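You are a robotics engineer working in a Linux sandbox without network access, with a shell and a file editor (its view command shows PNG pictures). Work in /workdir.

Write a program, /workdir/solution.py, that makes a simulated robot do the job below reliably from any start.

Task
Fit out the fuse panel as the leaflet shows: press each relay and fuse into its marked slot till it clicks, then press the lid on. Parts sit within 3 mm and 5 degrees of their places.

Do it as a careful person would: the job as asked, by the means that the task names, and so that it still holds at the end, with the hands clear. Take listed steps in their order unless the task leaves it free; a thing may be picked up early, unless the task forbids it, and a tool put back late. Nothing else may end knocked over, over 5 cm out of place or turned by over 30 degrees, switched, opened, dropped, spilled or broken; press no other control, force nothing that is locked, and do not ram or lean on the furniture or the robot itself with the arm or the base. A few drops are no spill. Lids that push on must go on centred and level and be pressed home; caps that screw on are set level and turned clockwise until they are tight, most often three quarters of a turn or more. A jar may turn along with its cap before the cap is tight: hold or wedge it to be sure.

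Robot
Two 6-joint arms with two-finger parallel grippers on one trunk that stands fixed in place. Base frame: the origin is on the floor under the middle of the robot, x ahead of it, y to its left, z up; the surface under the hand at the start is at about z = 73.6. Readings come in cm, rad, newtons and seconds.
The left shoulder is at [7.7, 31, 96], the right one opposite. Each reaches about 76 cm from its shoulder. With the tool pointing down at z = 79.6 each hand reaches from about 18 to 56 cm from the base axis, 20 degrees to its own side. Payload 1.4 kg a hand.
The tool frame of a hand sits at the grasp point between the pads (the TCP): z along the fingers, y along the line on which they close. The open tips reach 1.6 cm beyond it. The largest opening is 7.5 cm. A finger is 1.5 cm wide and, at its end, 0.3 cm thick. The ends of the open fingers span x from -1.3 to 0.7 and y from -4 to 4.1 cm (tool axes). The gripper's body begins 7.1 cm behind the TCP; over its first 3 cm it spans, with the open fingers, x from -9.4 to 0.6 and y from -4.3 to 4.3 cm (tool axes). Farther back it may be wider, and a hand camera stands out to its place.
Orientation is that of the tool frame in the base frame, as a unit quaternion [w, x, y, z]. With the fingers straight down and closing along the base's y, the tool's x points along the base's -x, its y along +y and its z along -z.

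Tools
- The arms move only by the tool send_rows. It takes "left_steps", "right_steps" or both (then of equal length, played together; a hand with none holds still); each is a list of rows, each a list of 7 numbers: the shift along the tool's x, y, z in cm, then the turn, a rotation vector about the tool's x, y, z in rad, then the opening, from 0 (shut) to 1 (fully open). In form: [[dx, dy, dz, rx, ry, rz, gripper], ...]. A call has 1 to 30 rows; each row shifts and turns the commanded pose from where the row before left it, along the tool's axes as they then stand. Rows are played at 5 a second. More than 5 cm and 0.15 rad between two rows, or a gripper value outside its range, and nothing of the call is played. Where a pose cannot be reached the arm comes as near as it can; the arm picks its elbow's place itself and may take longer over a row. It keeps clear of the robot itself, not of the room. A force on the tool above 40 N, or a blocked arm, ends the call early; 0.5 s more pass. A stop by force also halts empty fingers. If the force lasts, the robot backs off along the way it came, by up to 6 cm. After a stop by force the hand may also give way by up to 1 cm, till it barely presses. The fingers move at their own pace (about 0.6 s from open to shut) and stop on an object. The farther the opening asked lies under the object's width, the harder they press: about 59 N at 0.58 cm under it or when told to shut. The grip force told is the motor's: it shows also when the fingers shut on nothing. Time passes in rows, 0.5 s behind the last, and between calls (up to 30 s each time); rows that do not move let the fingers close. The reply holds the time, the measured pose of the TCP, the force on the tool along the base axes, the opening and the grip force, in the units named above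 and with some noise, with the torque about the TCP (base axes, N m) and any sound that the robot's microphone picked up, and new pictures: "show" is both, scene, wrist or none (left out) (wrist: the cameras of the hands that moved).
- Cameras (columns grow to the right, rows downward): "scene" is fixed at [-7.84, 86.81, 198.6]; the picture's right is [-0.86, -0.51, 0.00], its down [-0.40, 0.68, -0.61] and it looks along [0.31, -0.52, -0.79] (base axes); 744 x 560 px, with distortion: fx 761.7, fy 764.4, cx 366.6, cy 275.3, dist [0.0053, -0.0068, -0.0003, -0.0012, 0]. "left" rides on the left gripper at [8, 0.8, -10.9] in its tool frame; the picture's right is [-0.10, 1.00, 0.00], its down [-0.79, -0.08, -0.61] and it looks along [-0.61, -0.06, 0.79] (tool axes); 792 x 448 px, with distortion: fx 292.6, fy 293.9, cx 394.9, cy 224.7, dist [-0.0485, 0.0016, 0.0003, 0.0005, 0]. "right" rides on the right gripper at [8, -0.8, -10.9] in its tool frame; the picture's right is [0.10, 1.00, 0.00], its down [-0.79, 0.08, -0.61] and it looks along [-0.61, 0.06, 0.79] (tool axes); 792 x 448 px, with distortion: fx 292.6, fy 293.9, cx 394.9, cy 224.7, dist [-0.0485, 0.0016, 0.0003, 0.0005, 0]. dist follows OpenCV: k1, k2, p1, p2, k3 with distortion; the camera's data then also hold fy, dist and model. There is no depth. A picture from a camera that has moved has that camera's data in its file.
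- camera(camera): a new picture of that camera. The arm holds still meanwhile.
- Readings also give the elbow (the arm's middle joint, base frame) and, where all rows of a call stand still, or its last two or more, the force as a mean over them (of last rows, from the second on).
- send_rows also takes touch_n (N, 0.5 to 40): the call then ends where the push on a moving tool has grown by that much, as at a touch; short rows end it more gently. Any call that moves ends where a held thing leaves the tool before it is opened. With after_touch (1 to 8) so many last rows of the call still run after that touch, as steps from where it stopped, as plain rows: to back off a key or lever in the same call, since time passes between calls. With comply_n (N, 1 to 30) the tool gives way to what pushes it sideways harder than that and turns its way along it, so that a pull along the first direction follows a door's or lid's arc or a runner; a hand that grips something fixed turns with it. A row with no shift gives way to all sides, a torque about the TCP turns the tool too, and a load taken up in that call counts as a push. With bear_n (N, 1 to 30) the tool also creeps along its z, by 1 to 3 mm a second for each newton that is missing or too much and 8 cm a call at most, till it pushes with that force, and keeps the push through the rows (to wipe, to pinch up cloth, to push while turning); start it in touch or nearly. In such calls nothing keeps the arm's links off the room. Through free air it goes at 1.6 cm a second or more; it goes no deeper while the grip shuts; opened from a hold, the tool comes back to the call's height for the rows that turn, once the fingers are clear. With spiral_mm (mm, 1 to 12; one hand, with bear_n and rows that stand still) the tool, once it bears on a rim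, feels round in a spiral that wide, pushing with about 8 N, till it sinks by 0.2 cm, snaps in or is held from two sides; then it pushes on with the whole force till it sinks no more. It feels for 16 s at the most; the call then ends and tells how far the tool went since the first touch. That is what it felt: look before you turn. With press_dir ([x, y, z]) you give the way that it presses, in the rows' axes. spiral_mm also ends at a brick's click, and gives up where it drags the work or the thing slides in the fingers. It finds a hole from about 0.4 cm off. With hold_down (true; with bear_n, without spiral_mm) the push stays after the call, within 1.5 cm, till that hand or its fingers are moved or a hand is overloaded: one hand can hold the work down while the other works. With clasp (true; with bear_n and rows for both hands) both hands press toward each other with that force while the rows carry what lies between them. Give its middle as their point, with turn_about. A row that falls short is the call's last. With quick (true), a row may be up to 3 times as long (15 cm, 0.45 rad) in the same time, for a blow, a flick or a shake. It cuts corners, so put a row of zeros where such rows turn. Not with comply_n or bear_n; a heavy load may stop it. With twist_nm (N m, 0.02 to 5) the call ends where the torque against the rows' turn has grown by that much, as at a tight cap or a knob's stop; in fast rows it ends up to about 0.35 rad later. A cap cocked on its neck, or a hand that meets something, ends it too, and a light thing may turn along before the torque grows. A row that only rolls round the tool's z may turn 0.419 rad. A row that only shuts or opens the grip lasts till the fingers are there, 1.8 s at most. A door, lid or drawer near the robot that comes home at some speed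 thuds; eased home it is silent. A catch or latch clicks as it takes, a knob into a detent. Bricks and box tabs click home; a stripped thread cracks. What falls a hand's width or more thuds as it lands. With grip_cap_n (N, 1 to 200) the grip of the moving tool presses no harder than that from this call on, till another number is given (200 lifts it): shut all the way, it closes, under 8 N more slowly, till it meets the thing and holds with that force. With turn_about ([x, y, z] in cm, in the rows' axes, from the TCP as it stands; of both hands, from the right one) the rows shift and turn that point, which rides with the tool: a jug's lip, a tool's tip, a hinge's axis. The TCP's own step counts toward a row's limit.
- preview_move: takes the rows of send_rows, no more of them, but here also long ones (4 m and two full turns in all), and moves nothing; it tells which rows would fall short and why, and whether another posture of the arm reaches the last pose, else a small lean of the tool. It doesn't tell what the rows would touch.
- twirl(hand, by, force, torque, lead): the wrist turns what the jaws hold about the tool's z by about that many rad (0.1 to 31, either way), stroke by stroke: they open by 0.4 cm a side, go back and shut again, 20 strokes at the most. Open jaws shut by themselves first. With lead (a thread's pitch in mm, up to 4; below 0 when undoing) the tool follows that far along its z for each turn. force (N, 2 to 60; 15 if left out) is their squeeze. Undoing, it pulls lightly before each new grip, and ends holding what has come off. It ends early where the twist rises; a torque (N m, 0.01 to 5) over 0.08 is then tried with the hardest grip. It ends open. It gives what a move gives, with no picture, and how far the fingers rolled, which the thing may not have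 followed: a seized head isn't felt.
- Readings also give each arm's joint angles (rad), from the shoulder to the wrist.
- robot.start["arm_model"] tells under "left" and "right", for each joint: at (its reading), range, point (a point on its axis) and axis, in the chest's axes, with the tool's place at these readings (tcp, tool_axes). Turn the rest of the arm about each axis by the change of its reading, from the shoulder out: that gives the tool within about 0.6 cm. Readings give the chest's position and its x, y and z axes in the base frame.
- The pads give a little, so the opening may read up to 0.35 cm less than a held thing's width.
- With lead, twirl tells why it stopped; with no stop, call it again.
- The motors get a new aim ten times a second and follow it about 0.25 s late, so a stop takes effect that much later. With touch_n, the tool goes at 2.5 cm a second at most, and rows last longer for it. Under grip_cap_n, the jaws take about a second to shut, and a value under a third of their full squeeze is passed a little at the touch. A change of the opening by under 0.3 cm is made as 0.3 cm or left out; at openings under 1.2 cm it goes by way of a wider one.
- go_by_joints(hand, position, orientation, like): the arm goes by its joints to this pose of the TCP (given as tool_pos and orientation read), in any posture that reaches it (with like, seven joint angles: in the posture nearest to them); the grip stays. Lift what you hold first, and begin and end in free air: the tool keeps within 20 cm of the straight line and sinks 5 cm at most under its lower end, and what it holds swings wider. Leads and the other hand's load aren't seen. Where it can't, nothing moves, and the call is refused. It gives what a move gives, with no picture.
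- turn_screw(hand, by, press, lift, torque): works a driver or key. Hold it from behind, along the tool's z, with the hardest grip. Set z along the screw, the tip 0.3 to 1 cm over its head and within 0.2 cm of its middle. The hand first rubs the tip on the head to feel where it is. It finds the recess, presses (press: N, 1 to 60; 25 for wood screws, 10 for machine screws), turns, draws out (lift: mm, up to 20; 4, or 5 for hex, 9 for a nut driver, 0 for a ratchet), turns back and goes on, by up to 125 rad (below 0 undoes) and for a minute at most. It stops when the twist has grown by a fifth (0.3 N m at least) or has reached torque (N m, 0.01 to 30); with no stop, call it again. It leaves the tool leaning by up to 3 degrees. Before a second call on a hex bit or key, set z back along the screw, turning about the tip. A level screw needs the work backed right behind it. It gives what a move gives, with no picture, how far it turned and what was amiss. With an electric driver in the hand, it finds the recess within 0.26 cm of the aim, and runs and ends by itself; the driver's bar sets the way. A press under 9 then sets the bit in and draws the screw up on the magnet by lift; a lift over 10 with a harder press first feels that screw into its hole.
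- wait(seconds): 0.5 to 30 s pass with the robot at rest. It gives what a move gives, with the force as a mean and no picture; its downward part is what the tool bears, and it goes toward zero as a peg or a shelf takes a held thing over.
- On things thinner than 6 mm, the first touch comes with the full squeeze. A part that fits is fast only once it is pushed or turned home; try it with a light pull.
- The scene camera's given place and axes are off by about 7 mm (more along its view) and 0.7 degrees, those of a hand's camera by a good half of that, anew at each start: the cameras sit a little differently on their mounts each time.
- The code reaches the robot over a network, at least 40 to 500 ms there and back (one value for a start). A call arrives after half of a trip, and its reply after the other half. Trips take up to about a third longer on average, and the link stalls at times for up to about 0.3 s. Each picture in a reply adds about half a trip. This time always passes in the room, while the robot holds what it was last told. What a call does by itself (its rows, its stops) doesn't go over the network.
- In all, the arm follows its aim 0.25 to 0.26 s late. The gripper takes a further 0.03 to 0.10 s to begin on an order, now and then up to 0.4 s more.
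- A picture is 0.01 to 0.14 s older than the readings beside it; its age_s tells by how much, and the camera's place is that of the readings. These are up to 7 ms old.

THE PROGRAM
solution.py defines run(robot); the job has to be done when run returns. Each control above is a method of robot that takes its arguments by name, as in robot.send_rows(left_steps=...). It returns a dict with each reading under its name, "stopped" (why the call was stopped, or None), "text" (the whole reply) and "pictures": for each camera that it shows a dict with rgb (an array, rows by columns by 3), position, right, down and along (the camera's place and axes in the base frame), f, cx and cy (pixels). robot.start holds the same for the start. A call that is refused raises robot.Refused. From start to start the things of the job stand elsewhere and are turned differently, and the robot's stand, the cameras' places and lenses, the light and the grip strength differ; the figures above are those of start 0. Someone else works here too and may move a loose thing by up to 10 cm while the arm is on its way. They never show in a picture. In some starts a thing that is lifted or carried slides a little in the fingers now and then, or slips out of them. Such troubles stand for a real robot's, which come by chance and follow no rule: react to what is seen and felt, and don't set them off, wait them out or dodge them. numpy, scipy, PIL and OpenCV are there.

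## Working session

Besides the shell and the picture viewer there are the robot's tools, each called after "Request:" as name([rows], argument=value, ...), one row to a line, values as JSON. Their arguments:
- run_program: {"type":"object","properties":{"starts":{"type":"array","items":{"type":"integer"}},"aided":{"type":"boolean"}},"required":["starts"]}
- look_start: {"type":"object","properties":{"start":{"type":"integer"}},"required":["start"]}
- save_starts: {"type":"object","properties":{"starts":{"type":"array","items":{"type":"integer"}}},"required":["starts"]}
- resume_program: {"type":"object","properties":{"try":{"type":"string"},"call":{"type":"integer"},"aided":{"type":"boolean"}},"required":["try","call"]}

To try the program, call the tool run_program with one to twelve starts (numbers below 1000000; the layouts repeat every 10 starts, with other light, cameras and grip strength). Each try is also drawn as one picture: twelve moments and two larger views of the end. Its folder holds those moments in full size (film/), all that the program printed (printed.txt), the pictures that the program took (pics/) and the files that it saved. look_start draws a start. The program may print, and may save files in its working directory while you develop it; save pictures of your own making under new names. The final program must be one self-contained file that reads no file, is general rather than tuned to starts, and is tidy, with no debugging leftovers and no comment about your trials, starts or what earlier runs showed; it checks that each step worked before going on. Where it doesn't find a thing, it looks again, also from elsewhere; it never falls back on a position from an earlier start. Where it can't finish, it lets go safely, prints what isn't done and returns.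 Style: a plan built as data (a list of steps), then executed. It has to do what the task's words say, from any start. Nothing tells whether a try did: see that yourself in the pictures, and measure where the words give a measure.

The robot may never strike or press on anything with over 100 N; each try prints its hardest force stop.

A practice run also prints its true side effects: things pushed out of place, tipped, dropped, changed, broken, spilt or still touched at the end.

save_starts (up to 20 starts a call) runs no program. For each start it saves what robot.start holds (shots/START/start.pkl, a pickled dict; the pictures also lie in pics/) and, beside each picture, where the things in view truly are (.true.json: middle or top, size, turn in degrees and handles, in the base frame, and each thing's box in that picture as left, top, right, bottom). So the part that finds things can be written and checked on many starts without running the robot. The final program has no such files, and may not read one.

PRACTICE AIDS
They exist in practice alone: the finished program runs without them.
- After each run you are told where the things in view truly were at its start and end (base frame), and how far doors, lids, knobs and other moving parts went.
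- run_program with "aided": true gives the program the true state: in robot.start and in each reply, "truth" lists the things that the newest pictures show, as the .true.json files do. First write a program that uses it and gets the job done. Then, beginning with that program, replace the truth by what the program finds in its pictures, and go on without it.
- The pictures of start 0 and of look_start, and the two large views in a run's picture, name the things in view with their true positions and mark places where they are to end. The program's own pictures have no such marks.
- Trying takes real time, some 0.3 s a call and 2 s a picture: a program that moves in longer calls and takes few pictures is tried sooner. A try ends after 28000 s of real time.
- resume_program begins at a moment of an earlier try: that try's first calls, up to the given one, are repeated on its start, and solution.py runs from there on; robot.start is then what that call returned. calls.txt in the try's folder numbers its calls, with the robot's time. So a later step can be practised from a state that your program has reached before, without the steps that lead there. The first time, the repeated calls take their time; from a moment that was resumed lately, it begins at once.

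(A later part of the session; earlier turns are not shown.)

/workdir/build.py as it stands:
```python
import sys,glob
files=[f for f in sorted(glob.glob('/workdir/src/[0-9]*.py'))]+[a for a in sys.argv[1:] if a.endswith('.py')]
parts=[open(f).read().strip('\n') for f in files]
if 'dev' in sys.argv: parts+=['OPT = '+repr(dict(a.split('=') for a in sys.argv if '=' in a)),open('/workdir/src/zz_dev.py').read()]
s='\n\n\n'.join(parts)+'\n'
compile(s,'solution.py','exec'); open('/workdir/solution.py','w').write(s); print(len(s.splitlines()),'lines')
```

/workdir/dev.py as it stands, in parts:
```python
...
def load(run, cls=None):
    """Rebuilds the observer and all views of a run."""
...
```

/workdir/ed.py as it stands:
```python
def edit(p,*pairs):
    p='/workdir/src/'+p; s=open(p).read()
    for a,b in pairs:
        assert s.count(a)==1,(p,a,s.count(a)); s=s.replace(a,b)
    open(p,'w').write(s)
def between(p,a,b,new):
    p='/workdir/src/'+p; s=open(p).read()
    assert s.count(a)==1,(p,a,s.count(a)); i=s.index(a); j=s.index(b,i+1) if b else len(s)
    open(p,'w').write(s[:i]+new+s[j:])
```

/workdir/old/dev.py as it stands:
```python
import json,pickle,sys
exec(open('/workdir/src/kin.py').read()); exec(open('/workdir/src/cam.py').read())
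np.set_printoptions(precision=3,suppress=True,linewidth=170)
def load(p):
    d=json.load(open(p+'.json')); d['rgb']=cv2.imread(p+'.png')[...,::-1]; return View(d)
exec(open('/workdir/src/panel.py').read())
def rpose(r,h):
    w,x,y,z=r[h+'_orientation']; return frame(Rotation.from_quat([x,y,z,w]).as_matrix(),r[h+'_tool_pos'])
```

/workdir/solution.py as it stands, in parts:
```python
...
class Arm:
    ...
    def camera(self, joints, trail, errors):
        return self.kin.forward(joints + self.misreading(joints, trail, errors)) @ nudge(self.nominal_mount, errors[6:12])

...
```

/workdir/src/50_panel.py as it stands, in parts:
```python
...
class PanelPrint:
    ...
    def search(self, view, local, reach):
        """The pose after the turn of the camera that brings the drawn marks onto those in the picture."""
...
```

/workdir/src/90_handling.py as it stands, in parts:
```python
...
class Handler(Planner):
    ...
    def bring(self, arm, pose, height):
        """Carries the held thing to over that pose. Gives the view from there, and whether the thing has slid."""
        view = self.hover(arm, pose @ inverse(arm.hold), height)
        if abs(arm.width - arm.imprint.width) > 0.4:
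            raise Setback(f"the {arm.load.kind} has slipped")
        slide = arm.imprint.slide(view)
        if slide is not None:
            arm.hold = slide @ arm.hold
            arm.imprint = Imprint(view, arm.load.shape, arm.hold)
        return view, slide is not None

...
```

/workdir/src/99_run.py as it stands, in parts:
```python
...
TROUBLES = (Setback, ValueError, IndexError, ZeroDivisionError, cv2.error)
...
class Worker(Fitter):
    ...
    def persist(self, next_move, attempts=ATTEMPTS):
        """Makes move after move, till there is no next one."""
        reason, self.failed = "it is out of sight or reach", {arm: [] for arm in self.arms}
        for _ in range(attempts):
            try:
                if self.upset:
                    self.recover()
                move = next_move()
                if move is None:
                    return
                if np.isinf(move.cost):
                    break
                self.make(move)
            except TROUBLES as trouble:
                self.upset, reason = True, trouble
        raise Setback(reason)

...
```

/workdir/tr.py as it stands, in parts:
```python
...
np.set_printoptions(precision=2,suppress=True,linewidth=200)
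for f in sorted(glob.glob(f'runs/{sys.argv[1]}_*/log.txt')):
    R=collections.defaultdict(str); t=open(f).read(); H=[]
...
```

Request:
run_program(starts=[120,121,122,123,124,125,126,127,128,129])

```text
start 120: the program ran to its end; ended at 1314 s after 532 calls; force stops 0; side effects: none; picture: runs/043_start120/film.png
truly, at the start (base frame, cm): relay middle [37.2, -12.6, 74.9], turned 27.0 degrees; relay middle [54.8, -14.0, 74.9], turned 147.0 degrees; relay middle [32.6, 5.9, 74.9], turned 5.0 degrees; relay middle [34.0, -34.1, 74.9], turned 79.0 degrees; relay middle [25.9, -12.4, 74.9], turned 34.0 degrees; maxi fuse middle [33.1, 38.6, 74.0], turned -39.0 degrees; maxi fuse middle [62.8, 4.3, 74.0], turned 76.0 degrees; maxi fuse middle [35.8, 46.2, 74.0], turned 20.0 degrees; maxi fuse middle [55.1, 33.9, 74.0], turned 12.0 degrees; maxi fuse middle [30.8, 32.9, 74.0], turned 89.0 degrees; maxi fuse middle [62.3, 28.4, 74.0], turned 125.0 degrees; maxi fuse middle [64.8, 20.3, 74.0], turned -127.0 degrees; maxi fuse middle [33.1, 16.4, 74.0], turned 99.0 degrees; maxi fuse middle [56.4, 48.1, 74.0], turned 10.0 degrees; maxi fuse middle [37.9, 53.0, 74.0], turned 59.0 degrees; fuse panel lid middle [71.6, -31.2, 77.0], turned 52.0 degrees
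truly, at the end (base frame, cm): maxi fuse middle [47.2, -1.4, 78.0], turned 96.0 degrees; fuse panel lid middle [50.7, 7.8, 79.8], turned 96.0 degrees; fuse stand middle [46.2, 37.5, 74.4], turned -84.0 degrees; relay stand middle [46.3, -22.8, 74.4], turned -84.0 degrees

start 121: the program ran to its end; ended at 1230 s after 521 calls; force stops 0; side effects: none; picture: runs/043_start121/film.png
truly, at the start (base frame, cm): relay middle [36.7, -10.5, 75.1], turned 162.0 degrees; relay middle [52.5, -37.5, 75.1], turned 154.0 degrees; relay middle [35.4, -55.7, 75.1], turned -148.0 degrees; relay middle [37.9, -20.0, 75.1], turned -86.0 degrees; relay middle [46.5, -31.7, 75.1], turned -119.0 degrees; maxi fuse middle [38.1, 23.2, 74.2], turned -86.0 degrees; maxi fuse middle [69.7, -9.1, 74.2], turned -2.0 degrees; maxi fuse middle [57.5, 37.3, 74.2], turned 58.0 degrees; maxi fuse middle [74.0, 11.0, 74.2], turned 102.0 degrees; maxi fuse middle [67.1, 9.5, 74.2], turned 14.0 degrees; maxi fuse middle [40.1, 5.1, 74.2], turned -69.0 degrees; maxi fuse middle [52.9, 30.4, 74.2], turned -81.0 degrees; maxi fuse middle [30.1, 4.2, 74.2], turned -88.0 degrees; maxi fuse middle [41.3, -5.2, 74.2], turned 157.0 degrees; maxi fuse middle [40.0, 16.4, 74.2], turned 170.0 degrees; fuse panel lid middle [58.3, -56.3, 77.2], turned 87.0 degrees
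truly, at the end (base frame, cm): relay middle [58.1, -3.6, 78.5], turned -100.0 degrees; relay middle [57.3, -7.9, 78.5], turned -100.0 degrees; relay middle [56.5, -12.2, 78.6], turned -100.0 degrees; relay middle [55.7, -16.6, 78.5], turned -100.0 degrees; relay middle [54.9, -20.9, 78.6], turned -100.0 degrees; maxi fuse middle [53.7, -2.8, 78.2], turned 80.0 degrees; maxi fuse middle [51.4, -15.8, 78.2], turned 80.0 degrees; maxi fuse middle [47.0, -15.0, 78.2], turned 80.0 degrees; maxi fuse middle [52.9, -7.1, 78.2], turned 80.0 degrees; maxi fuse middle [50.6, -20.1, 78.3], turned 80.0 degrees; maxi fuse middle [46.3, -19.3, 78.3], turned 80.0 degrees; maxi fuse middle [47.8, -10.6, 78.3], turned 80.0 degrees; maxi fuse middle [48.6, -6.3, 78.3], turned 80.0 degrees; maxi fuse middle [52.1, -11.5, 78.2], turned 80.0 degrees; maxi fuse middle [49.4, -2.0, 78.2], turned 80.0 degrees; fuse panel lid middle [52.2, -11.4, 80.0], turned 80.0 degrees

start 122: the program ran to its end; ended at 1455 s after 544 calls; force stops 0; side effects: none; picture: runs/043_start122/film.png
truly, at the start (base frame, cm): relay middle [30.0, -20.1, 75.7], turned -12.0 degrees; relay middle [48.4, -12.9, 75.9], turned -88.0 degrees; relay middle [31.3, -29.7, 75.7], turned -85.0 degrees; relay middle [35.6, 3.1, 75.7], turned 49.0 degrees; relay middle [32.3, -3.8, 75.7], turned -63.0 degrees; maxi fuse middle [67.2, -4.5, 74.7], turned -4.0 degrees; maxi fuse middle [54.7, 19.0, 74.7], turned 167.0 degrees; maxi fuse middle [70.7, 31.8, 74.7], turned -97.0 degrees; maxi fuse middle [61.1, 27.0, 74.7], turned 154.0 degrees; maxi fuse middle [37.7, 11.1, 74.7], turned 102.0 degrees; maxi fuse middle [26.7, 9.8, 74.7], turned 3.0 degrees; maxi fuse middle [63.4, 13.6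, 74.7], turned -16.0 degrees; maxi fuse middle [41.0, 19.0, 74.7], turned 96.0 degrees; maxi fuse middle [61.0, 21.6, 74.7], turned 175.0 degrees; maxi fuse middle [26.9, 43.6, 74.7], turned -27.0 degrees; fuse panel lid middle [64.0, -30.3, 77.8], turned 96.0 degrees
truly, at the end (base frame, cm): relay middle [55.4, 10.9, 79.1], turned 92.0 degrees; relay middle [55.5, 6.5, 79.0], turned 92.0 degrees; relay middle [55.6, 2.1, 79.1], turned -88.0 degrees; relay middle [55.8, -2.3, 79.1], turned -88.0 degrees; relay middle [55.9, -6.7, 79.1], turned 92.0 degrees; maxi fuse middle [51.5, -6.8, 78.8], turned 92.0 degrees; maxi fuse middle [51.1, 6.4, 78.8], turned 92.0 degrees; maxi fuse middle [51.2, 2.0, 78.8], turned 92.0 degrees; maxi fuse middle [51.4, -2.4, 78.8], turned 92.0 degrees; maxi fuse middle [51.0, 10.8, 78.8], turned 92.0 degrees; maxi fuse middle [46.6, 10.7, 78.8], turned 92.0 degrees; maxi fuse middle [46.8, 1.8, 78.8], turned 92.0 degrees; maxi fuse middle [46.7, 6.2, 78.8], turned 92.0 degrees; maxi fuse middle [47.0, -2.5, 78.8], turned 92.0 degrees; maxi fuse middle [47.1, -6.9, 78.8], turned 92.0 degrees; fuse panel lid middle [51.2, 2.0, 80.6], turned 92.0 degrees

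start 123: the program ran to its end; ended at 1507 s after 643 calls; force stops 0; side effects: none; picture: runs/043_start123/film.png
truly, at the start (base frame, cm): relay middle [63.3, -40.6, 75.9], turned -143.0 degrees; relay middle [24.1, -47.3, 75.9], turned -157.0 degrees; relay middle [23.1, -54.8, 75.9], turned -144.0 degrees; relay middle [30.5, -26.3, 75.9], turned -27.0 degrees; relay middle [52.7, -43.2, 76.0], turned -131.0 degrees; maxi fuse middle [38.9, -9.6, 75.0], turned 100.0 degrees; maxi fuse middle [63.3, 22.5, 75.0], turned 94.0 degrees; maxi fuse middle [38.9, 22.1, 75.0], turned -22.0 degrees; maxi fuse middle [71.9, -0.1, 75.0], turned -88.0 degrees; maxi fuse middle [59.7, 14.3, 75.0], turned 82.0 degrees; maxi fuse middle [29.5, -0.3, 75.0], turned -12.0 degrees; maxi fuse middle [64.8, -3.3, 75.0], turned -10.0 degrees; maxi fuse middle [45.5, -7.4, 75.0], turned -142.0 degrees; maxi fuse middle [67.2, -28.3, 75.0], turned 99.0 degrees; maxi fuse middle [67.6, -13.1, 75.0], turned -64.0 degrees; fuse panel lid middle [57.2, -59.4, 78.0], turned -96.0 degrees
truly, at the end (base frame, cm): relay middle [56.2, -23.0, 79.3], turned -100.0 degrees; relay middle [55.4, -27.4, 79.3], turned -100.0 degrees; relay middle [54.7, -31.7, 79.3], turned -100.0 degrees; relay middle [53.9, -36.0, 79.4], turned -100.0 degrees; maxi fuse middle [51.8, -22.3, 79.1], turned 80.0 degrees; maxi fuse middle [46.0, -30.2, 79.1], turned 80.0 degrees; maxi fuse middle [50.3, -31.0, 79.1], turned 80.0 degrees; maxi fuse middle [49.6, -35.2, 79.1], turned 80.0 degrees; maxi fuse middle [48.3, -17.2, 79.1], turned 80.0 degrees; maxi fuse middle [47.5, -21.5, 79.1], turned 80.0 degrees; maxi fuse middle [46.8, -25.9, 79.1], turned 80.0 degrees; maxi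 fuse middle [51.1, -26.6, 79.1], turned 80.0 degrees; fuse panel lid middle [51.1, -26.6, 80.9], turned -100.0 degrees; relay stand middle [38.5, -54.8, 75.4], turned -100.0 degrees

start 124: the program ran to its end; ended at 1347 s after 591 calls; force stops 0; side effects: none; picture: runs/043_start124/film.png
truly, at the start (base frame, cm): relay middle [57.6, -30.5, 75.0], turned -150.0 degrees; relay middle [55.9, -0.7, 75.0], turned 91.0 degrees; relay middle [46.5, 1.1, 75.3], turned -61.0 degrees; relay middle [35.6, -18.6, 75.0], turned 53.0 degrees; relay middle [31.7, 6.9, 75.0], turned -123.0 degrees; maxi fuse middle [50.5, 40.5, 74.1], turned -128.0 degrees; maxi fuse middle [38.3, 2.1, 74.1], turned -168.0 degrees; maxi fuse middle [31.0, 13.6, 74.1], turned -11.0 degrees; maxi fuse middle [20.6, 34.9, 74.1], turned -115.0 degrees; maxi fuse middle [60.7, 22.2, 74.1], turned 4.0 degrees; maxi fuse middle [26.2, 25.5, 74.1], turned -37.0 degrees; maxi fuse middle [61.2, 50.3, 74.1], turned -52.0 degrees; maxi fuse middle [56.8, 57.1, 74.1], turned -103.0 degrees; maxi fuse middle [32.6, 28.8, 74.1], turned 113.0 degrees; maxi fuse middle [33.2, 20.7, 74.1], turned -159.0 degrees; fuse panel lid middle [73.1, -17.0, 77.1], turned -50.0 degrees
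truly, at the end (base frame, cm): relay middle [50.0, 22.3, 78.4], turned 105.0 degrees; relay middle [48.8, 26.6, 78.4], turned -75.0 degrees; relay middle [51.1, 18.1, 78.4], turned 105.0 degrees; relay middle [52.2, 13.8, 78.6], turned -75.0 degrees; relay middle [53.3, 9.6, 78.4], turned -75.0 degrees; maxi fuse middle [44.6, 25.4, 78.3], turned 105.0 degrees; maxi fuse middle [45.7, 21.2, 78.2], turned 105.0 degrees; maxi fuse middle [46.8, 16.9, 78.2], turned 105.0 degrees; maxi fuse middle [48.0, 12.7, 78.2], turned 105.0 degrees; maxi fuse middle [49.1, 8.4, 78.2], turned 105.0 degrees; maxi fuse middle [44.8, 7.3, 78.1], turned 105.0 degrees; maxi fuse middle [41.5, 20.1, 78.2], turned 105.0 degrees; maxi fuse middle [42.6, 15.8, 78.2], turned 105.0 degrees; maxi fuse middle [43.7, 11.6, 78.2], turned 105.0 degrees; maxi fuse middle [40.3, 24.3, 78.2], turned 105.0 degrees; fuse panel lid middle [46.9, 16.9, 80.0], turned -75.0 degrees

start 125: the program ran to its end; ended at 1268 s after 544 calls; force stops 0; side effects: none; picture: runs/043_start125/film.png
truly, at the start (base frame, cm): relay middle [48.6, -55.3, 75.4], turned -41.0 degrees; relay middle [35.5, -5.1, 75.4], turned 137.0 degrees; relay middle [26.5, -17.8, 75.4], turned -51.0 degrees; relay middle [62.3, -16.7, 75.4], turned 171.0 degrees; relay middle [42.5, -18.6, 75.7], turned -91.0 degrees; maxi fuse middle [37.9, 1.1, 74.4], turned -68.0 degrees; maxi fuse middle [34.9, -16.3, 74.4], turned 126.0 degrees; maxi fuse middle [36.9, 9.2, 74.4], turned -174.0 degrees; maxi fuse middle [61.6, 12.7, 74.4], turned 17.0 degrees; maxi fuse middle [57.0, 18.6, 74.4], turned 71.0 degrees; maxi fuse middle [31.6, 21.7, 74.4], turned 51.0 degrees; maxi fuse middle [50.7, 12.1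, 74.4], turned 61.0 degrees; maxi fuse middle [61.1, 4.8, 74.4], turned -5.0 degrees; maxi fuse middle [68.4, 27.7, 74.4], turned -104.0 degrees; maxi fuse middle [58.3, 28.0, 74.4], turned -44.0 degrees; fuse panel lid middle [53.8, -32.8, 77.5], turned -89.0 degrees
truly, at the end (base frame, cm): relay middle [54.5, -4.0, 78.8], turned -91.0 degrees; relay middle [54.3, -12.8, 78.8], turned -91.0 degrees; relay middle [54.4, -8.3, 78.8], turned -91.0 degrees; maxi fuse middle [50.1, -3.8, 78.5], turned 89.0 degrees; maxi fuse middle [50.0, -8.3, 78.5], turned 89.0 degrees; maxi fuse middle [49.9, -12.7, 78.5], turned 89.0 degrees; maxi fuse middle [45.7, -3.8, 78.5], turned 89.0 degrees; maxi fuse middle [45.6, -8.1, 78.5], turned 89.0 degrees; maxi fuse middle [45.5, -12.6, 78.5], turned 89.0 degrees; fuse panel lid middle [50.1, -3.9, 80.3], turned -92.0 degrees; relay stand middle [42.0, -33.7, 74.9], turned -91.0 degrees

start 126: the program ran to its end; ended at 1371 s after 595 calls; force stops 0; side effects: none; picture: runs/043_start126/film.png
truly, at the start (base frame, cm): relay middle [28.8, -45.6, 75.2], turned -131.0 degrees; relay middle [28.6, -55.7, 75.2], turned 110.0 degrees; relay middle [33.6, -34.0, 75.2], turned 7.0 degrees; relay middle [28.0, -63.8, 75.2], turned 160.0 degrees; relay middle [39.4, -66.1, 75.2], turned -1.0 degrees; maxi fuse middle [36.2, -11.8, 74.2], turned -8.0 degrees; maxi fuse middle [36.9, -3.6, 74.2], turned 18.0 degrees; maxi fuse middle [56.8, 29.6, 74.2], turned -10.0 degrees; maxi fuse middle [66.7, -12.7, 74.2], turned 34.0 degrees; maxi fuse middle [71.3, 1.7, 74.2], turned 132.0 degrees; maxi fuse middle [60.7, -2.3, 74.2], turned 91.0 degrees; maxi fuse middle [59.5, -28.3, 74.2], turned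 101.0 degrees; maxi fuse middle [62.5, 3.9, 74.2], turned 96.0 degrees; maxi fuse middle [45.5, 23.9, 74.2], turned -117.0 degrees; maxi fuse middle [47.0, -2.1, 74.2], turned 79.0 degrees; fuse panel lid middle [61.5, -50.8, 77.3], turned -5.0 degrees
truly, at the end (base frame, cm): relay middle [56.1, -12.3, 78.6], turned -97.0 degrees; relay middle [55.5, -16.7, 78.6], turned -97.0 degrees; relay middle [53.8, -29.7, 78.6], turned -97.0 degrees; relay middle [54.4, -25.4, 78.6], turned -97.0 degrees; maxi fuse middle [51.7, -11.7, 78.3], turned 83.0 degrees; maxi fuse middle [50.0, -24.9, 78.3], turned 83.0 degrees; maxi fuse middle [45.6, -24.3, 78.3], turned 83.0 degrees; maxi fuse middle [49.4, -29.2, 78.3], turned 83.0 degrees; maxi fuse middle [45.1, -28.6, 78.3], turned 83.0 degrees; maxi fuse middle [46.2, -19.9, 78.3], turned 83.0 degrees; maxi fuse middle [47.3, -11.1, 78.3], turned 83.0 degrees; fuse panel lid middle [50.6, -20.5, 80.1], turned 83.0 degrees; relay stand middle [39.3, -49.2, 74.7], turned -97.0 degrees

start 127: the program ran to its end; ended at 1268 s after 529 calls; force stops 0; side effects: none; picture: runs/043_start127/film.png
truly, at the start (base frame, cm): relay middle [38.4, -7.6, 75.3], turned 97.0 degrees; relay middle [33.5, -30.3, 75.3], turned 173.0 degrees; relay middle [31.8, -21.8, 75.3], turned 0.0 degrees; relay middle [47.0, -42.8, 75.3], turned -142.0 degrees; relay middle [38.3, 6.6, 75.3], turned -126.0 degrees; maxi fuse middle [37.8, 19.4, 74.3], turned 148.0 degrees; maxi fuse middle [37.7, 48.9, 74.3], turned -29.0 degrees; maxi fuse middle [58.9, 43.9, 74.3], turned 107.0 degrees; maxi fuse middle [25.5, 20.9, 74.3], turned 20.0 degrees; maxi fuse middle [39.0, 0.5, 74.3], turned 26.0 degrees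; maxi fuse middle [54.3, 24.0, 74.3], turned 74.0 degrees; maxi fuse middle [35.4, 29.8, 74.3], turned 117.0 degrees; maxi fuse middle [54.0, 50.0, 74.3], turned 157.0 degrees; maxi fuse middle [62.7, 14.4, 74.3], turned 62.0 degrees; maxi fuse middle [26.8, 15.3, 74.3], turned 58.0 degrees; fuse panel lid middle [63.6, -29.2, 77.4], turned -67.0 degrees
truly, at the end (base frame, cm): maxi fuse middle [48.4, -5.3, 78.4], turned 99.0 degrees; fuse panel lid middle [51.4, 4.2, 80.2], turned -81.0 degrees; fuse stand middle [45.2, 33.6, 74.8], turned -81.0 degrees; relay stand middle [48.6, -26.6, 74.8], turned -81.0 degrees

start 128: the program ran to its end; ended at 2348 s after 894 calls; force stops 0; side effects: none; picture: runs/043_start128/film.png
truly, at the start (base frame, cm): relay middle [63.0, -7.9, 76.1], turned -46.0 degrees; relay middle [46.8, 7.6, 76.1], turned -97.0 degrees; relay middle [68.5, -40.9, 76.1], turned -10.0 degrees; relay middle [55.0, -4.8, 76.1], turned -18.0 degrees; relay middle [49.8, -18.7, 76.1], turned -71.0 degrees; maxi fuse middle [86.9, 33.8, 75.1], turned 17.0 degrees; maxi fuse middle [48.2, -4.7, 75.1], turned 95.0 degrees; maxi fuse middle [82.8, 40.7, 75.1], turned 43.0 degrees; maxi fuse middle [76.3, 26.6, 75.1], turned -124.0 degrees; maxi fuse middle [56.4, 30.8, 75.1], turned -104.0 degrees; maxi fuse middle [81.1, 17.3, 75.1], turned -125.0 degrees; maxi fuse middle [65.3, 23.4, 75.3], turned 44.0 degrees; maxi fuse middle [56.3, 16.4, 75.1], turned -18.0 degrees; maxi fuse middle [87.0, 25.2, 75.1], turned 180.0 degrees; maxi fuse middle [43.7, 28.9, 75.1], turned -21.0 degrees; fuse panel lid middle [73.6, -20.6, 78.2], turned 87.0 degrees
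truly, at the end (base frame, cm): fuse panel lid middle [67.4, 8.3, 81.0], turned 88.0 degrees

start 129: the program ran to its end; ended at 1507 s after 731 calls; force stops 0; side effects: none; picture: runs/043_start129/film.png
truly, at the start (base frame, cm): relay middle [44.0, -58.4, 76.4], turned 91.0 degrees; relay middle [17.8, -73.7, 76.4], turned -32.0 degrees; relay middle [49.3, -51.5, 76.4], turned -53.0 degrees; relay middle [17.8, -45.5, 76.4], turned -30.0 degrees; maxi fuse middle [24.4, -26.9, 75.4], turned 83.0 degrees; maxi fuse middle [51.6, -43.9, 75.4], turned 146.0 degrees; maxi fuse middle [62.5, -29.0, 75.4], turned -125.0 degrees; maxi fuse middle [30.7, -23.9, 75.4], turned 54.0 degrees; maxi fuse middle [22.8, -36.0, 75.4], turned -100.0 degrees; maxi fuse middle [36.2, -18.6, 75.4], turned 108.0 degrees; maxi fuse middle [45.1, -8.0, 75.4], turned 115.0 degrees; maxi fuse middle [64.1, -17.2, 75.4], turned -26.0 degrees; maxi fuse middle [57.6, -39.4, 75.4], turned 23.0 degrees; maxi fuse middle [30.6, -31.1, 75.4], turned -6.0 degrees; fuse panel lid middle [30.3, -86.6, 78.5], turned 173.0 degrees; relay stand middle [13.5, -65.1, 75.9], turned -124.0 degrees
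truly, at the end (base frame, cm): relay middle [45.0, -39.5, 79.8], turned -124.0 degrees; relay middle [42.5, -43.2, 79.8], turned -124.0 degrees; relay middle [40.1, -46.8, 79.8], turned 56.0 degrees; relay middle [35.2, -54.2, 79.8], turned -124.0 degrees; relay middle [37.6, -50.5, 79.8], turned -124.0 degrees; maxi fuse middle [41.3, -37.1, 79.5], turned 56.0 degrees; maxi fuse middle [34.0, -48.0, 79.5], turned 56.0 degrees; maxi fuse middle [36.4, -44.4, 79.5], turned 56.0 degrees; maxi fuse middle [38.8, -40.7, 79.6], turned 56.0 degrees; maxi fuse middle [31.5, -51.7, 79.5], turned 56.0 degrees; maxi fuse middle [37.7, -34.6, 79.5], turned 56.0 degrees; maxi fuse middle [32.8, -41.9, 79.5], turned 56.0 degrees; maxi fuse middle [30.3, -45.6, 79.5], turned 56.0 degrees; fuse panel lid middle [36.4, -44.4, 81.3], turned -124.0 degrees; relay stand middle [13.5, -65.1, 75.9], turned -124.0 degrees
```

```bash
cd /workdir; wc -c runs/043_*/printed.txt; ls runs/043_start124 runs/043_start124/film; ls runs/043_start124/pics | tail -12; for s in 120 121 122 123 124 125 126 127 128 129; do echo $s snaps $(grep -c snap runs/043_start$s/calls.txt) stops $(grep -ci "stopped" runs/043_start$s/calls.txt); done; tail -5 runs/043_start124/calls.txt | cut -c1-250
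```

```text
0 runs/043_start120/printed.txt
0 runs/043_start121/printed.txt
0 runs/043_start122/printed.txt
0 runs/043_start123/printed.txt
0 runs/043_start124/printed.txt
0 runs/043_start125/printed.txt
0 runs/043_start126/printed.txt
0 runs/043_start127/printed.txt
0 runs/043_start128/printed.txt
0 runs/043_start129/printed.txt
0 total
runs/043_start124:
calls.txt
film
film.png
pics
printed.txt
solution.py

runs/043_start124/film:
00_0s.png
01_39s.png
02_79s.png
03_126s.png
04_215s.png
05_313s.png
06_456s.png
07_626s.png
08_864s.png
09_1010s.png
10_1182s.png
11_1347s.png
610_left.json
610_left.png
612_left.json
612_left.png
614_left.json
614_left.png
627_right.json
627_right.png
633_right.json
633_right.png
635_right.json
635_right.png
120 snaps 0 stops 0
121 snaps 0 stops 0
122 snaps 0 stops 0
123 snaps 0 stops 0
124 snaps 0 stops 0
125 snaps 0 stops 0
126 snaps 0 stops 0
127 snaps 0 stops 0
128 snaps 0 stops 0
129 snaps 0 stops 0
587 1337.6 s send_rows
588 1338.8 s send_rows
589 1339.8 s send_rows
590 1341.6 s send_rows
591 1346.6 s send_rows
```

```bash
cd /workdir && cat > last.py <<'E'
"""last.py RUN: the last hand picture of each try (lid over the filled panel) and the end scene"""
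import sys,glob,cv2,numpy as np
T=[];U=[]
for d in sorted(glob.glob(f'runs/{sys.argv[1]}_*')):
    im=cv2.imread(d+'/film.png')[600:1000,54:586]; im=cv2.resize(im,(399,300),interpolation=cv2.INTER_AREA); cv2.putText(im,d.split('start')[1],(5,20),0,.7,(0,255,255),2); U.append(im)
while len(U)%4: U.append(0*U[0])
cv2.imwrite('v/ends.png',np.vstack([np.hstack(U[i:i+4]) for i in range(0,len(U),4)]))
E
python3 last.py 043; cat runs/043_start124/pics/635_right.json | head -c 900
```

```text
{"position": [32.55, 12.18, 91.69], "right": [-0.3173, 0.9434, -0.0961], "down": [-0.072, 0.077, 0.9944], "along": [0.9456, 0.3225, 0.0435], "f": 292.6, "cx": 394.9, "cy": 224.7, "fy": 293.9, "dist": [-0.0485, 0.0016, 0.0003, 0.0005, 0], "model": "radial", "age_s": 0.077}
```

View /workdir/v/ends.png

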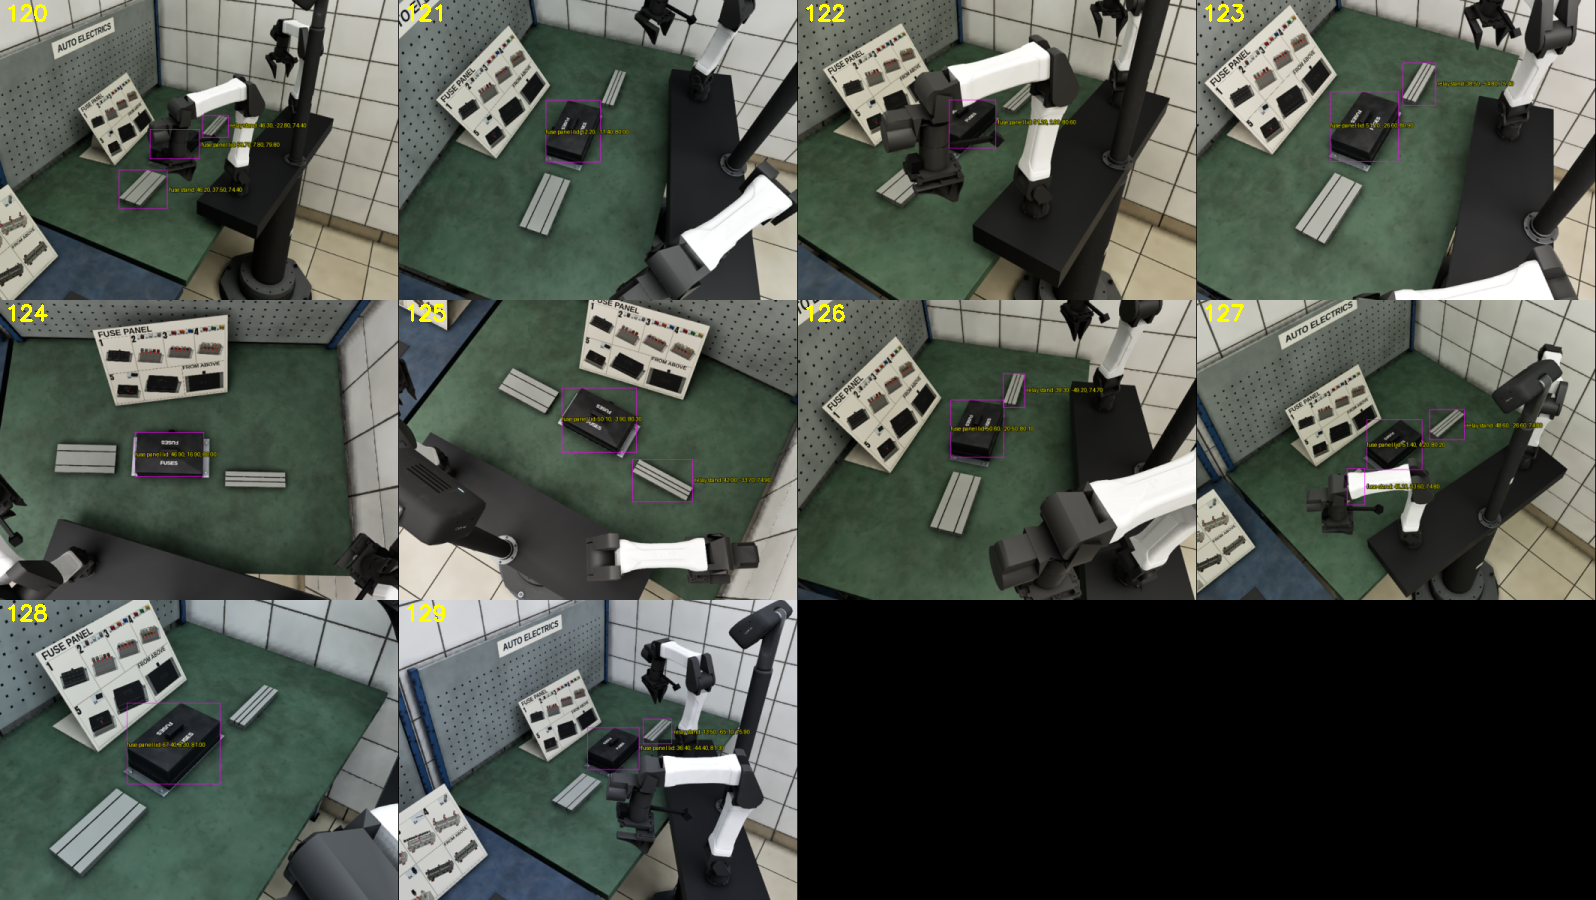

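```bash
cd /workdir && cat > /tmp/a.py <<'E'
import glob,json,cv2,numpy as np
P={120:(50.7,7.8,79.8),121:(52.2,-11.4,80),122:(51.2,2,80.6),123:(51.1,-26.6,80.9),124:(46.9,16.9,80),125:(50.1,-3.9,80.3),126:(50.6,-20.5,80.1),127:(51.4,4.2,80.2),128:(67.4,8.3,81),129:(36.4,-44.4,81.3)}
U=[]
for s,p in P.items():
    F=sorted(glob.glob(f'runs/043_start{s}/pics/*.json'),key=lambda f:int(f.split('/')[-1].split('_')[0]))
    F=[f for f in F if 'scene' not in f and 'true' not in f]
    for f in F[::-1][2:]:
        j=json.load(open(f)); d=np.array(p)-[0,0,1]-j['position']; z=d@j['along']; u=j['cx']+j['f']*(d@j['right'])/z; v=j['cy']+j['f']*(d@j['down'])/z
        if z>5 and 150<u<640 and 60<v<330: break
    im=cv2.imread(f[:-4]+'png'); x=int(np.clip(u-250,0,292)); y=int(np.clip(v-170,0,108))
    im=np.clip(im[y:y+340,x:x+500]*1.3,0,255).astype(np.uint8); im=cv2.resize(im,(400,272),interpolation=cv2.INTER_AREA)
    cv2.putText(im,f'{s} -{len(F)-F.index(f)}',(5,20),0,.7,(0,255,255),2); U.append(im)
while len(U)%4: U.append(0*U[0])
cv2.imwrite('v/prelid.png',np.vstack([np.hstack(U[i:i+4]) for i in range(0,len(U),4)]))
E
python3 - < /tmp/a.py
```

```text
(no output)
```

View /workdir/v/prelid.png

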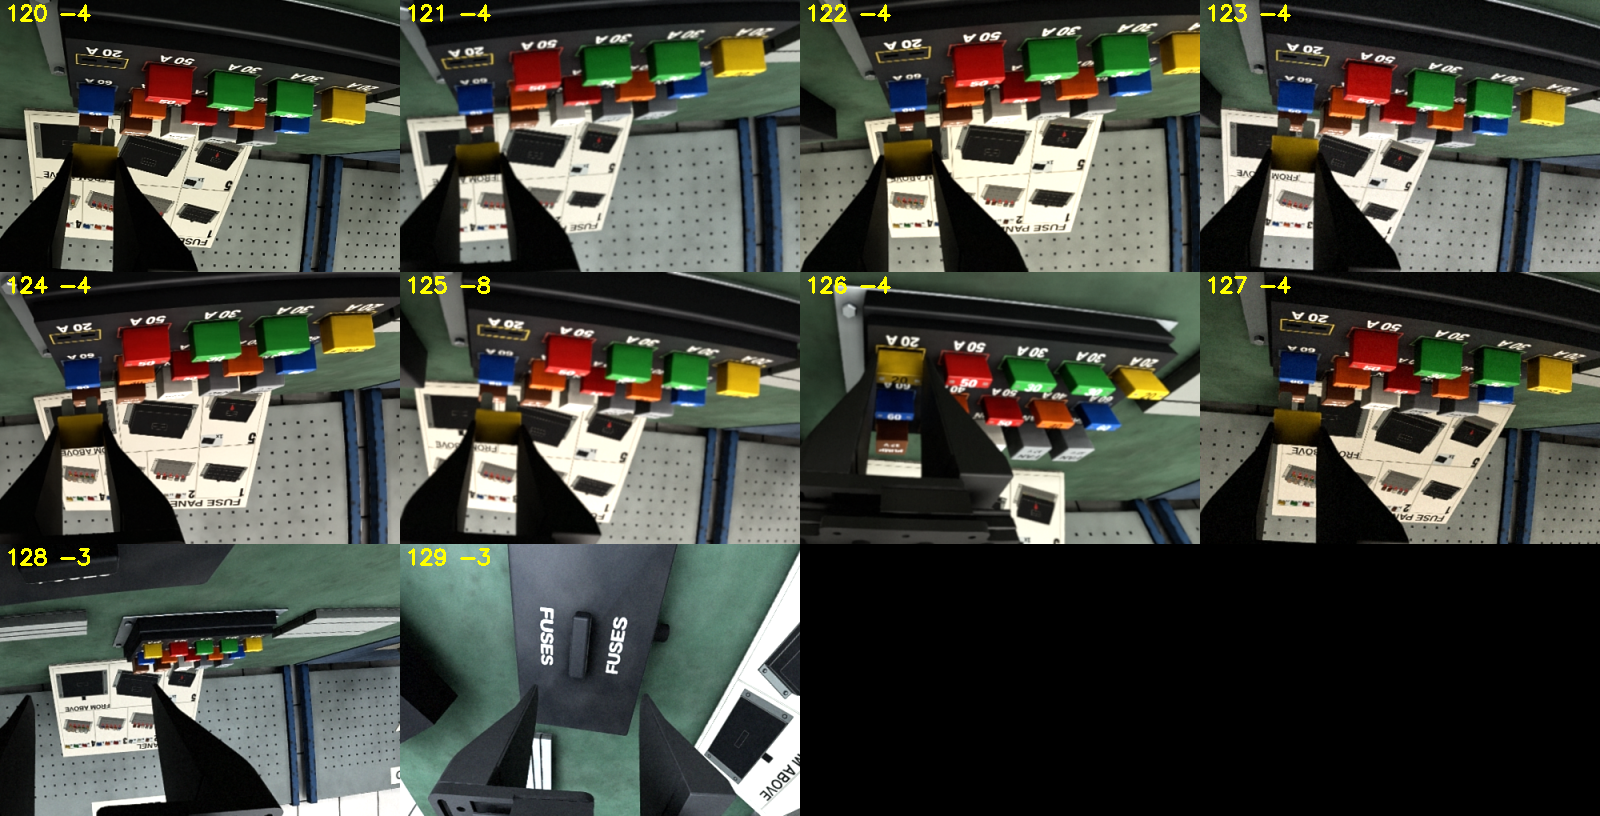

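```bash
cd /workdir && cat > /tmp/a.py <<'E'
import glob,pickle,re,numpy as np,collections
rows=[]
for f in sorted(glob.glob('runs/0*/log.txt')):
    s=open(f).read()
    if not re.search(r'bear.*\(\[',s): continue
    L=s.split('\n'); seq=[]; snapped=False; base=collections.defaultdict(list); out=[]; kind=None
    for l in L:
        if 'MOVE' in l: snapped=False; kind='lid' if 'lid' in l else 'fuse' if ' A ' in l else 'relay'
        if 'snap' in l and 'heard' in l: snapped=True
        m=re.search(r'bear (\S+) (\S+) .*\(\[(\S+), (\S+), (\S+)\], (\S+), (\S+)\)',l)
        if m:
            out.append((kind,float(m[1]),snapped,float(m[5]),float(m[7])))
            if snapped: base[kind].append(float(m[5]))
    for k,F,sn,z,tilt in out:
        if len(base[k])>5: rows.append((k,F,sn,round(z-min(base[k]),2),tilt,f))
print(len(rows),len({r[5] for r in rows}))
for k in 'relay','fuse':
    for sn in True,False:
        print(k,sn,sorted(collections.Counter(r[3] for r in rows if r[0]==k and r[2]==sn and r[3]<.9 and (not sn or r[1]<1)).items()))
    print('tilt',sorted(collections.Counter(round(r[4]) for r in rows if r[0]==k and r[2] and r[1]<1).items()))
E
python3 - < /tmp/a.py
```

```text
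3585 42
relay True [(0.0, 133), (0.1, 29)]
relay False [(0.0, 82), (0.1, 41), (0.2, 22), (0.3, 32), (0.4, 91), (0.5, 133), (0.6, 102), (0.7, 27), (0.8, 2)]
tilt [(0, 98), (1, 61), (2, 2), (4, 1)]
fuse True [(0.0, 276), (0.1, 23), (0.2, 1)]
fuse False [(0.1, 4), (0.2, 38), (0.3, 24), (0.4, 181), (0.5, 242), (0.6, 205), (0.7, 29), (0.8, 6)]
tilt [(0, 86), (1, 127), (2, 45), (3, 32), (4, 11)]
```

```bash
cd /workdir && cat > /tmp/a.py <<'E'
import glob,pickle,re,numpy as np,collections
from dev import *
Z=collections.defaultdict(list)
for f in sorted(glob.glob('runs/0*/log.txt')):
    s=open(f).read()
    if not re.search(r'bear.*\(\[',s): continue
    try: C=pickle.load(open(f[:-3]+'pkl','rb'))['calls']
    except Exception as e: continue
    best=None
    for kw,r in C:
        T=[t for t in r.get('truth',[]) if t['name'] in('relay','maxi fuse')]
        if not T: continue
        lv=min(t['foot_top_z'][0] for t in T) if best is None else lv
        S=[t for t in T if 4.5<t['centre'][2]-lv<5.8]
        if best is None or (len(S)>=len(best) and min(r['left_width'],r['right_width'])>5): best=S
    for n in 'relay','maxi fuse':
        S=[t for t in best or [] if t['name']==n]
        if len(S)>2:
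            m=min(t['centre'][2] for t in S); Z[n]+=[(round(t['centre'][2]-m,2),round(t['tilt']),f) for t in S]
for n,v in Z.items(): print(n,sorted(collections.Counter(a for a,b,c in v).items()),sorted(collections.Counter(b for a,b,c in v).items()),[x for x in v if x[1]>3 or x[0]>.15])
E
python3 - < /tmp/a.py
```

```text
relay [(0.0, 49), (0.1, 12)] [(0, 39), (1, 21), (4, 1)] [(0.1, 4, 'runs/016_start5/log.txt')]
maxi fuse [(0.0, 26), (0.1, 1)] [(0, 16), (1, 11)] []
```

```bash
cd /workdir && cat > probe.py <<'E'
def run(robot):
    seen = {}
    for r in (robot.start, robot.camera(camera="scene")):
        for t in r.get("truth", []):
            seen[tuple(t["centre"])] = t
    for c, t in sorted(seen.items(), key=lambda x: x[1]["name"]):
        print(t["name"][:9], c, t.get("yaw"), t.get("tilt"), t.get("foot_top_z"))
E
cp probe.py solution.py
```

```text
(no output)
```

Request:
resume_program(try="043_start124", call=591, aided=true)

```text
start 124: the program ran to its end; ended at 1347 s after 1 calls; force stops 0; side effects: none; picture: runs/044_start124/film.png
truly, at the start (base frame, cm): relay middle [57.6, -30.5, 75.0], turned -150.0 degrees; relay middle [55.9, -0.7, 75.0], turned 91.0 degrees; relay middle [46.5, 1.1, 75.3], turned -61.0 degrees; relay middle [35.6, -18.6, 75.0], turned 53.0 degrees; relay middle [31.7, 6.9, 75.0], turned -123.0 degrees; maxi fuse middle [50.5, 40.5, 74.1], turned -128.0 degrees; maxi fuse middle [38.3, 2.1, 74.1], turned -168.0 degrees; maxi fuse middle [31.0, 13.6, 74.1], turned -11.0 degrees; maxi fuse middle [20.6, 34.9, 74.1], turned -115.0 degrees; maxi fuse middle [60.7, 22.2, 74.1], turned 4.0 degrees; maxi fuse middle [26.2, 25.5, 74.1], turned -37.0 degrees; maxi fuse middle [61.2, 50.3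, 74.1], turned -52.0 degrees; maxi fuse middle [56.8, 57.1, 74.1], turned -103.0 degrees; maxi fuse middle [32.6, 28.8, 74.1], turned 113.0 degrees; maxi fuse middle [33.2, 20.7, 74.1], turned -159.0 degrees; fuse panel lid middle [73.1, -17.0, 77.1], turned -50.0 degrees
truly, at the end (base frame, cm): relay middle [50.0, 22.3, 78.4], turned 105.0 degrees; relay middle [51.1, 18.1, 78.4], turned 105.0 degrees; relay middle [52.2, 13.8, 78.6], turned -75.0 degrees; relay middle [53.3, 9.6, 78.4], turned -75.0 degrees; maxi fuse middle [44.6, 25.4, 78.3], turned 105.0 degrees; maxi fuse middle [45.7, 21.2, 78.2], turned 105.0 degrees; maxi fuse middle [46.8, 16.9, 78.2], turned 105.0 degrees; maxi fuse middle [49.1, 8.4, 78.2], turned 105.0 degrees; maxi fuse middle [44.8, 7.3, 78.1], turned 105.0 degrees; maxi fuse middle [41.5, 20.1, 78.2], turned 105.0 degrees; maxi fuse middle [42.6, 15.8, 78.2], turned 105.0 degrees; maxi fuse middle [43.7, 11.6, 78.2], turned 105.0 degrees; maxi fuse middle [40.3, 24.3, 78.2], turned 105.0 degrees; fuse panel lid middle [46.9, 16.9, 80.0], turned -75.0 degrees; fuse stand middle [37.7, 45.5, 74.5], turned -75.0 degrees; relay stand middle [47.3, -14.0, 74.5], turned -75.0 degrees
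fuse pane (46.9, 16.9, 80.0) -75.0 0 [76.5, 83.5]
maxi fuse (44.6, 25.4, 78.3) 105.0 0 [76.6, 79.9]
maxi fuse (45.7, 21.2, 78.2) 105.0 0 [76.5, 79.8]
maxi fuse (46.8, 16.9, 78.2) 105.0 1 [76.5, 79.8]
maxi fuse (48.0, 12.7, 78.2) 105.0 0 [76.5, 79.8]
maxi fuse (49.1, 8.4, 78.2) 105.0 0 [76.5, 79.8]
maxi fuse (44.8, 7.3, 78.1) 105.0 0 [76.5, 79.8]
maxi fuse (41.5, 20.1, 78.2) 105.0 1 [76.5, 79.8]
maxi fuse (42.6, 15.8, 78.2) 105.0 1 [76.5, 79.9]
maxi fuse (43.7, 11.6, 78.2) 105.0 0 [76.5, 79.8]
maxi fuse (40.3, 24.3, 78.2) 105.0 1 [76.5, 79.9]
relay (50.0, 22.3, 78.4) 105.0 0 [76.5, 80.4]
relay (48.8, 26.6, 78.4) -75.0 0 [76.5, 80.3]
relay (51.1, 18.1, 78.4) 105.0 0 [76.5, 80.4]
relay (52.2, 13.8, 78.6) -75.0 0 [76.6, 80.5]
relay (53.3, 9.6, 78.4) -75.0 0 [76.5, 80.4]
```

```bash
cd /workdir && cat > /tmp/a.py <<'E'
from ed import *
edit('99_run.py',('''            except TROUBLES as trouble:
                self.upset, reason = True, trouble''','''            except TROUBLES as trouble:
                print(f"Setback: {trouble}.")
                self.upset, reason = True, trouble'''))
edit('90_handling.py',('''        if slide is not None:
            arm.hold = slide @ arm.hold''','''        if slide is not None:
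            print(f"Setback: the {arm.load.kind} has slid in the fingers.")
            arm.hold = slide @ arm.hold'''))
E
python3 - < /tmp/a.py; python3 build.py && cp solution.py old/final_b.py && md5sum solution.py
```

```text
2257 lines
83123fad85ffd46d14dfe101a730920f  solution.py
```

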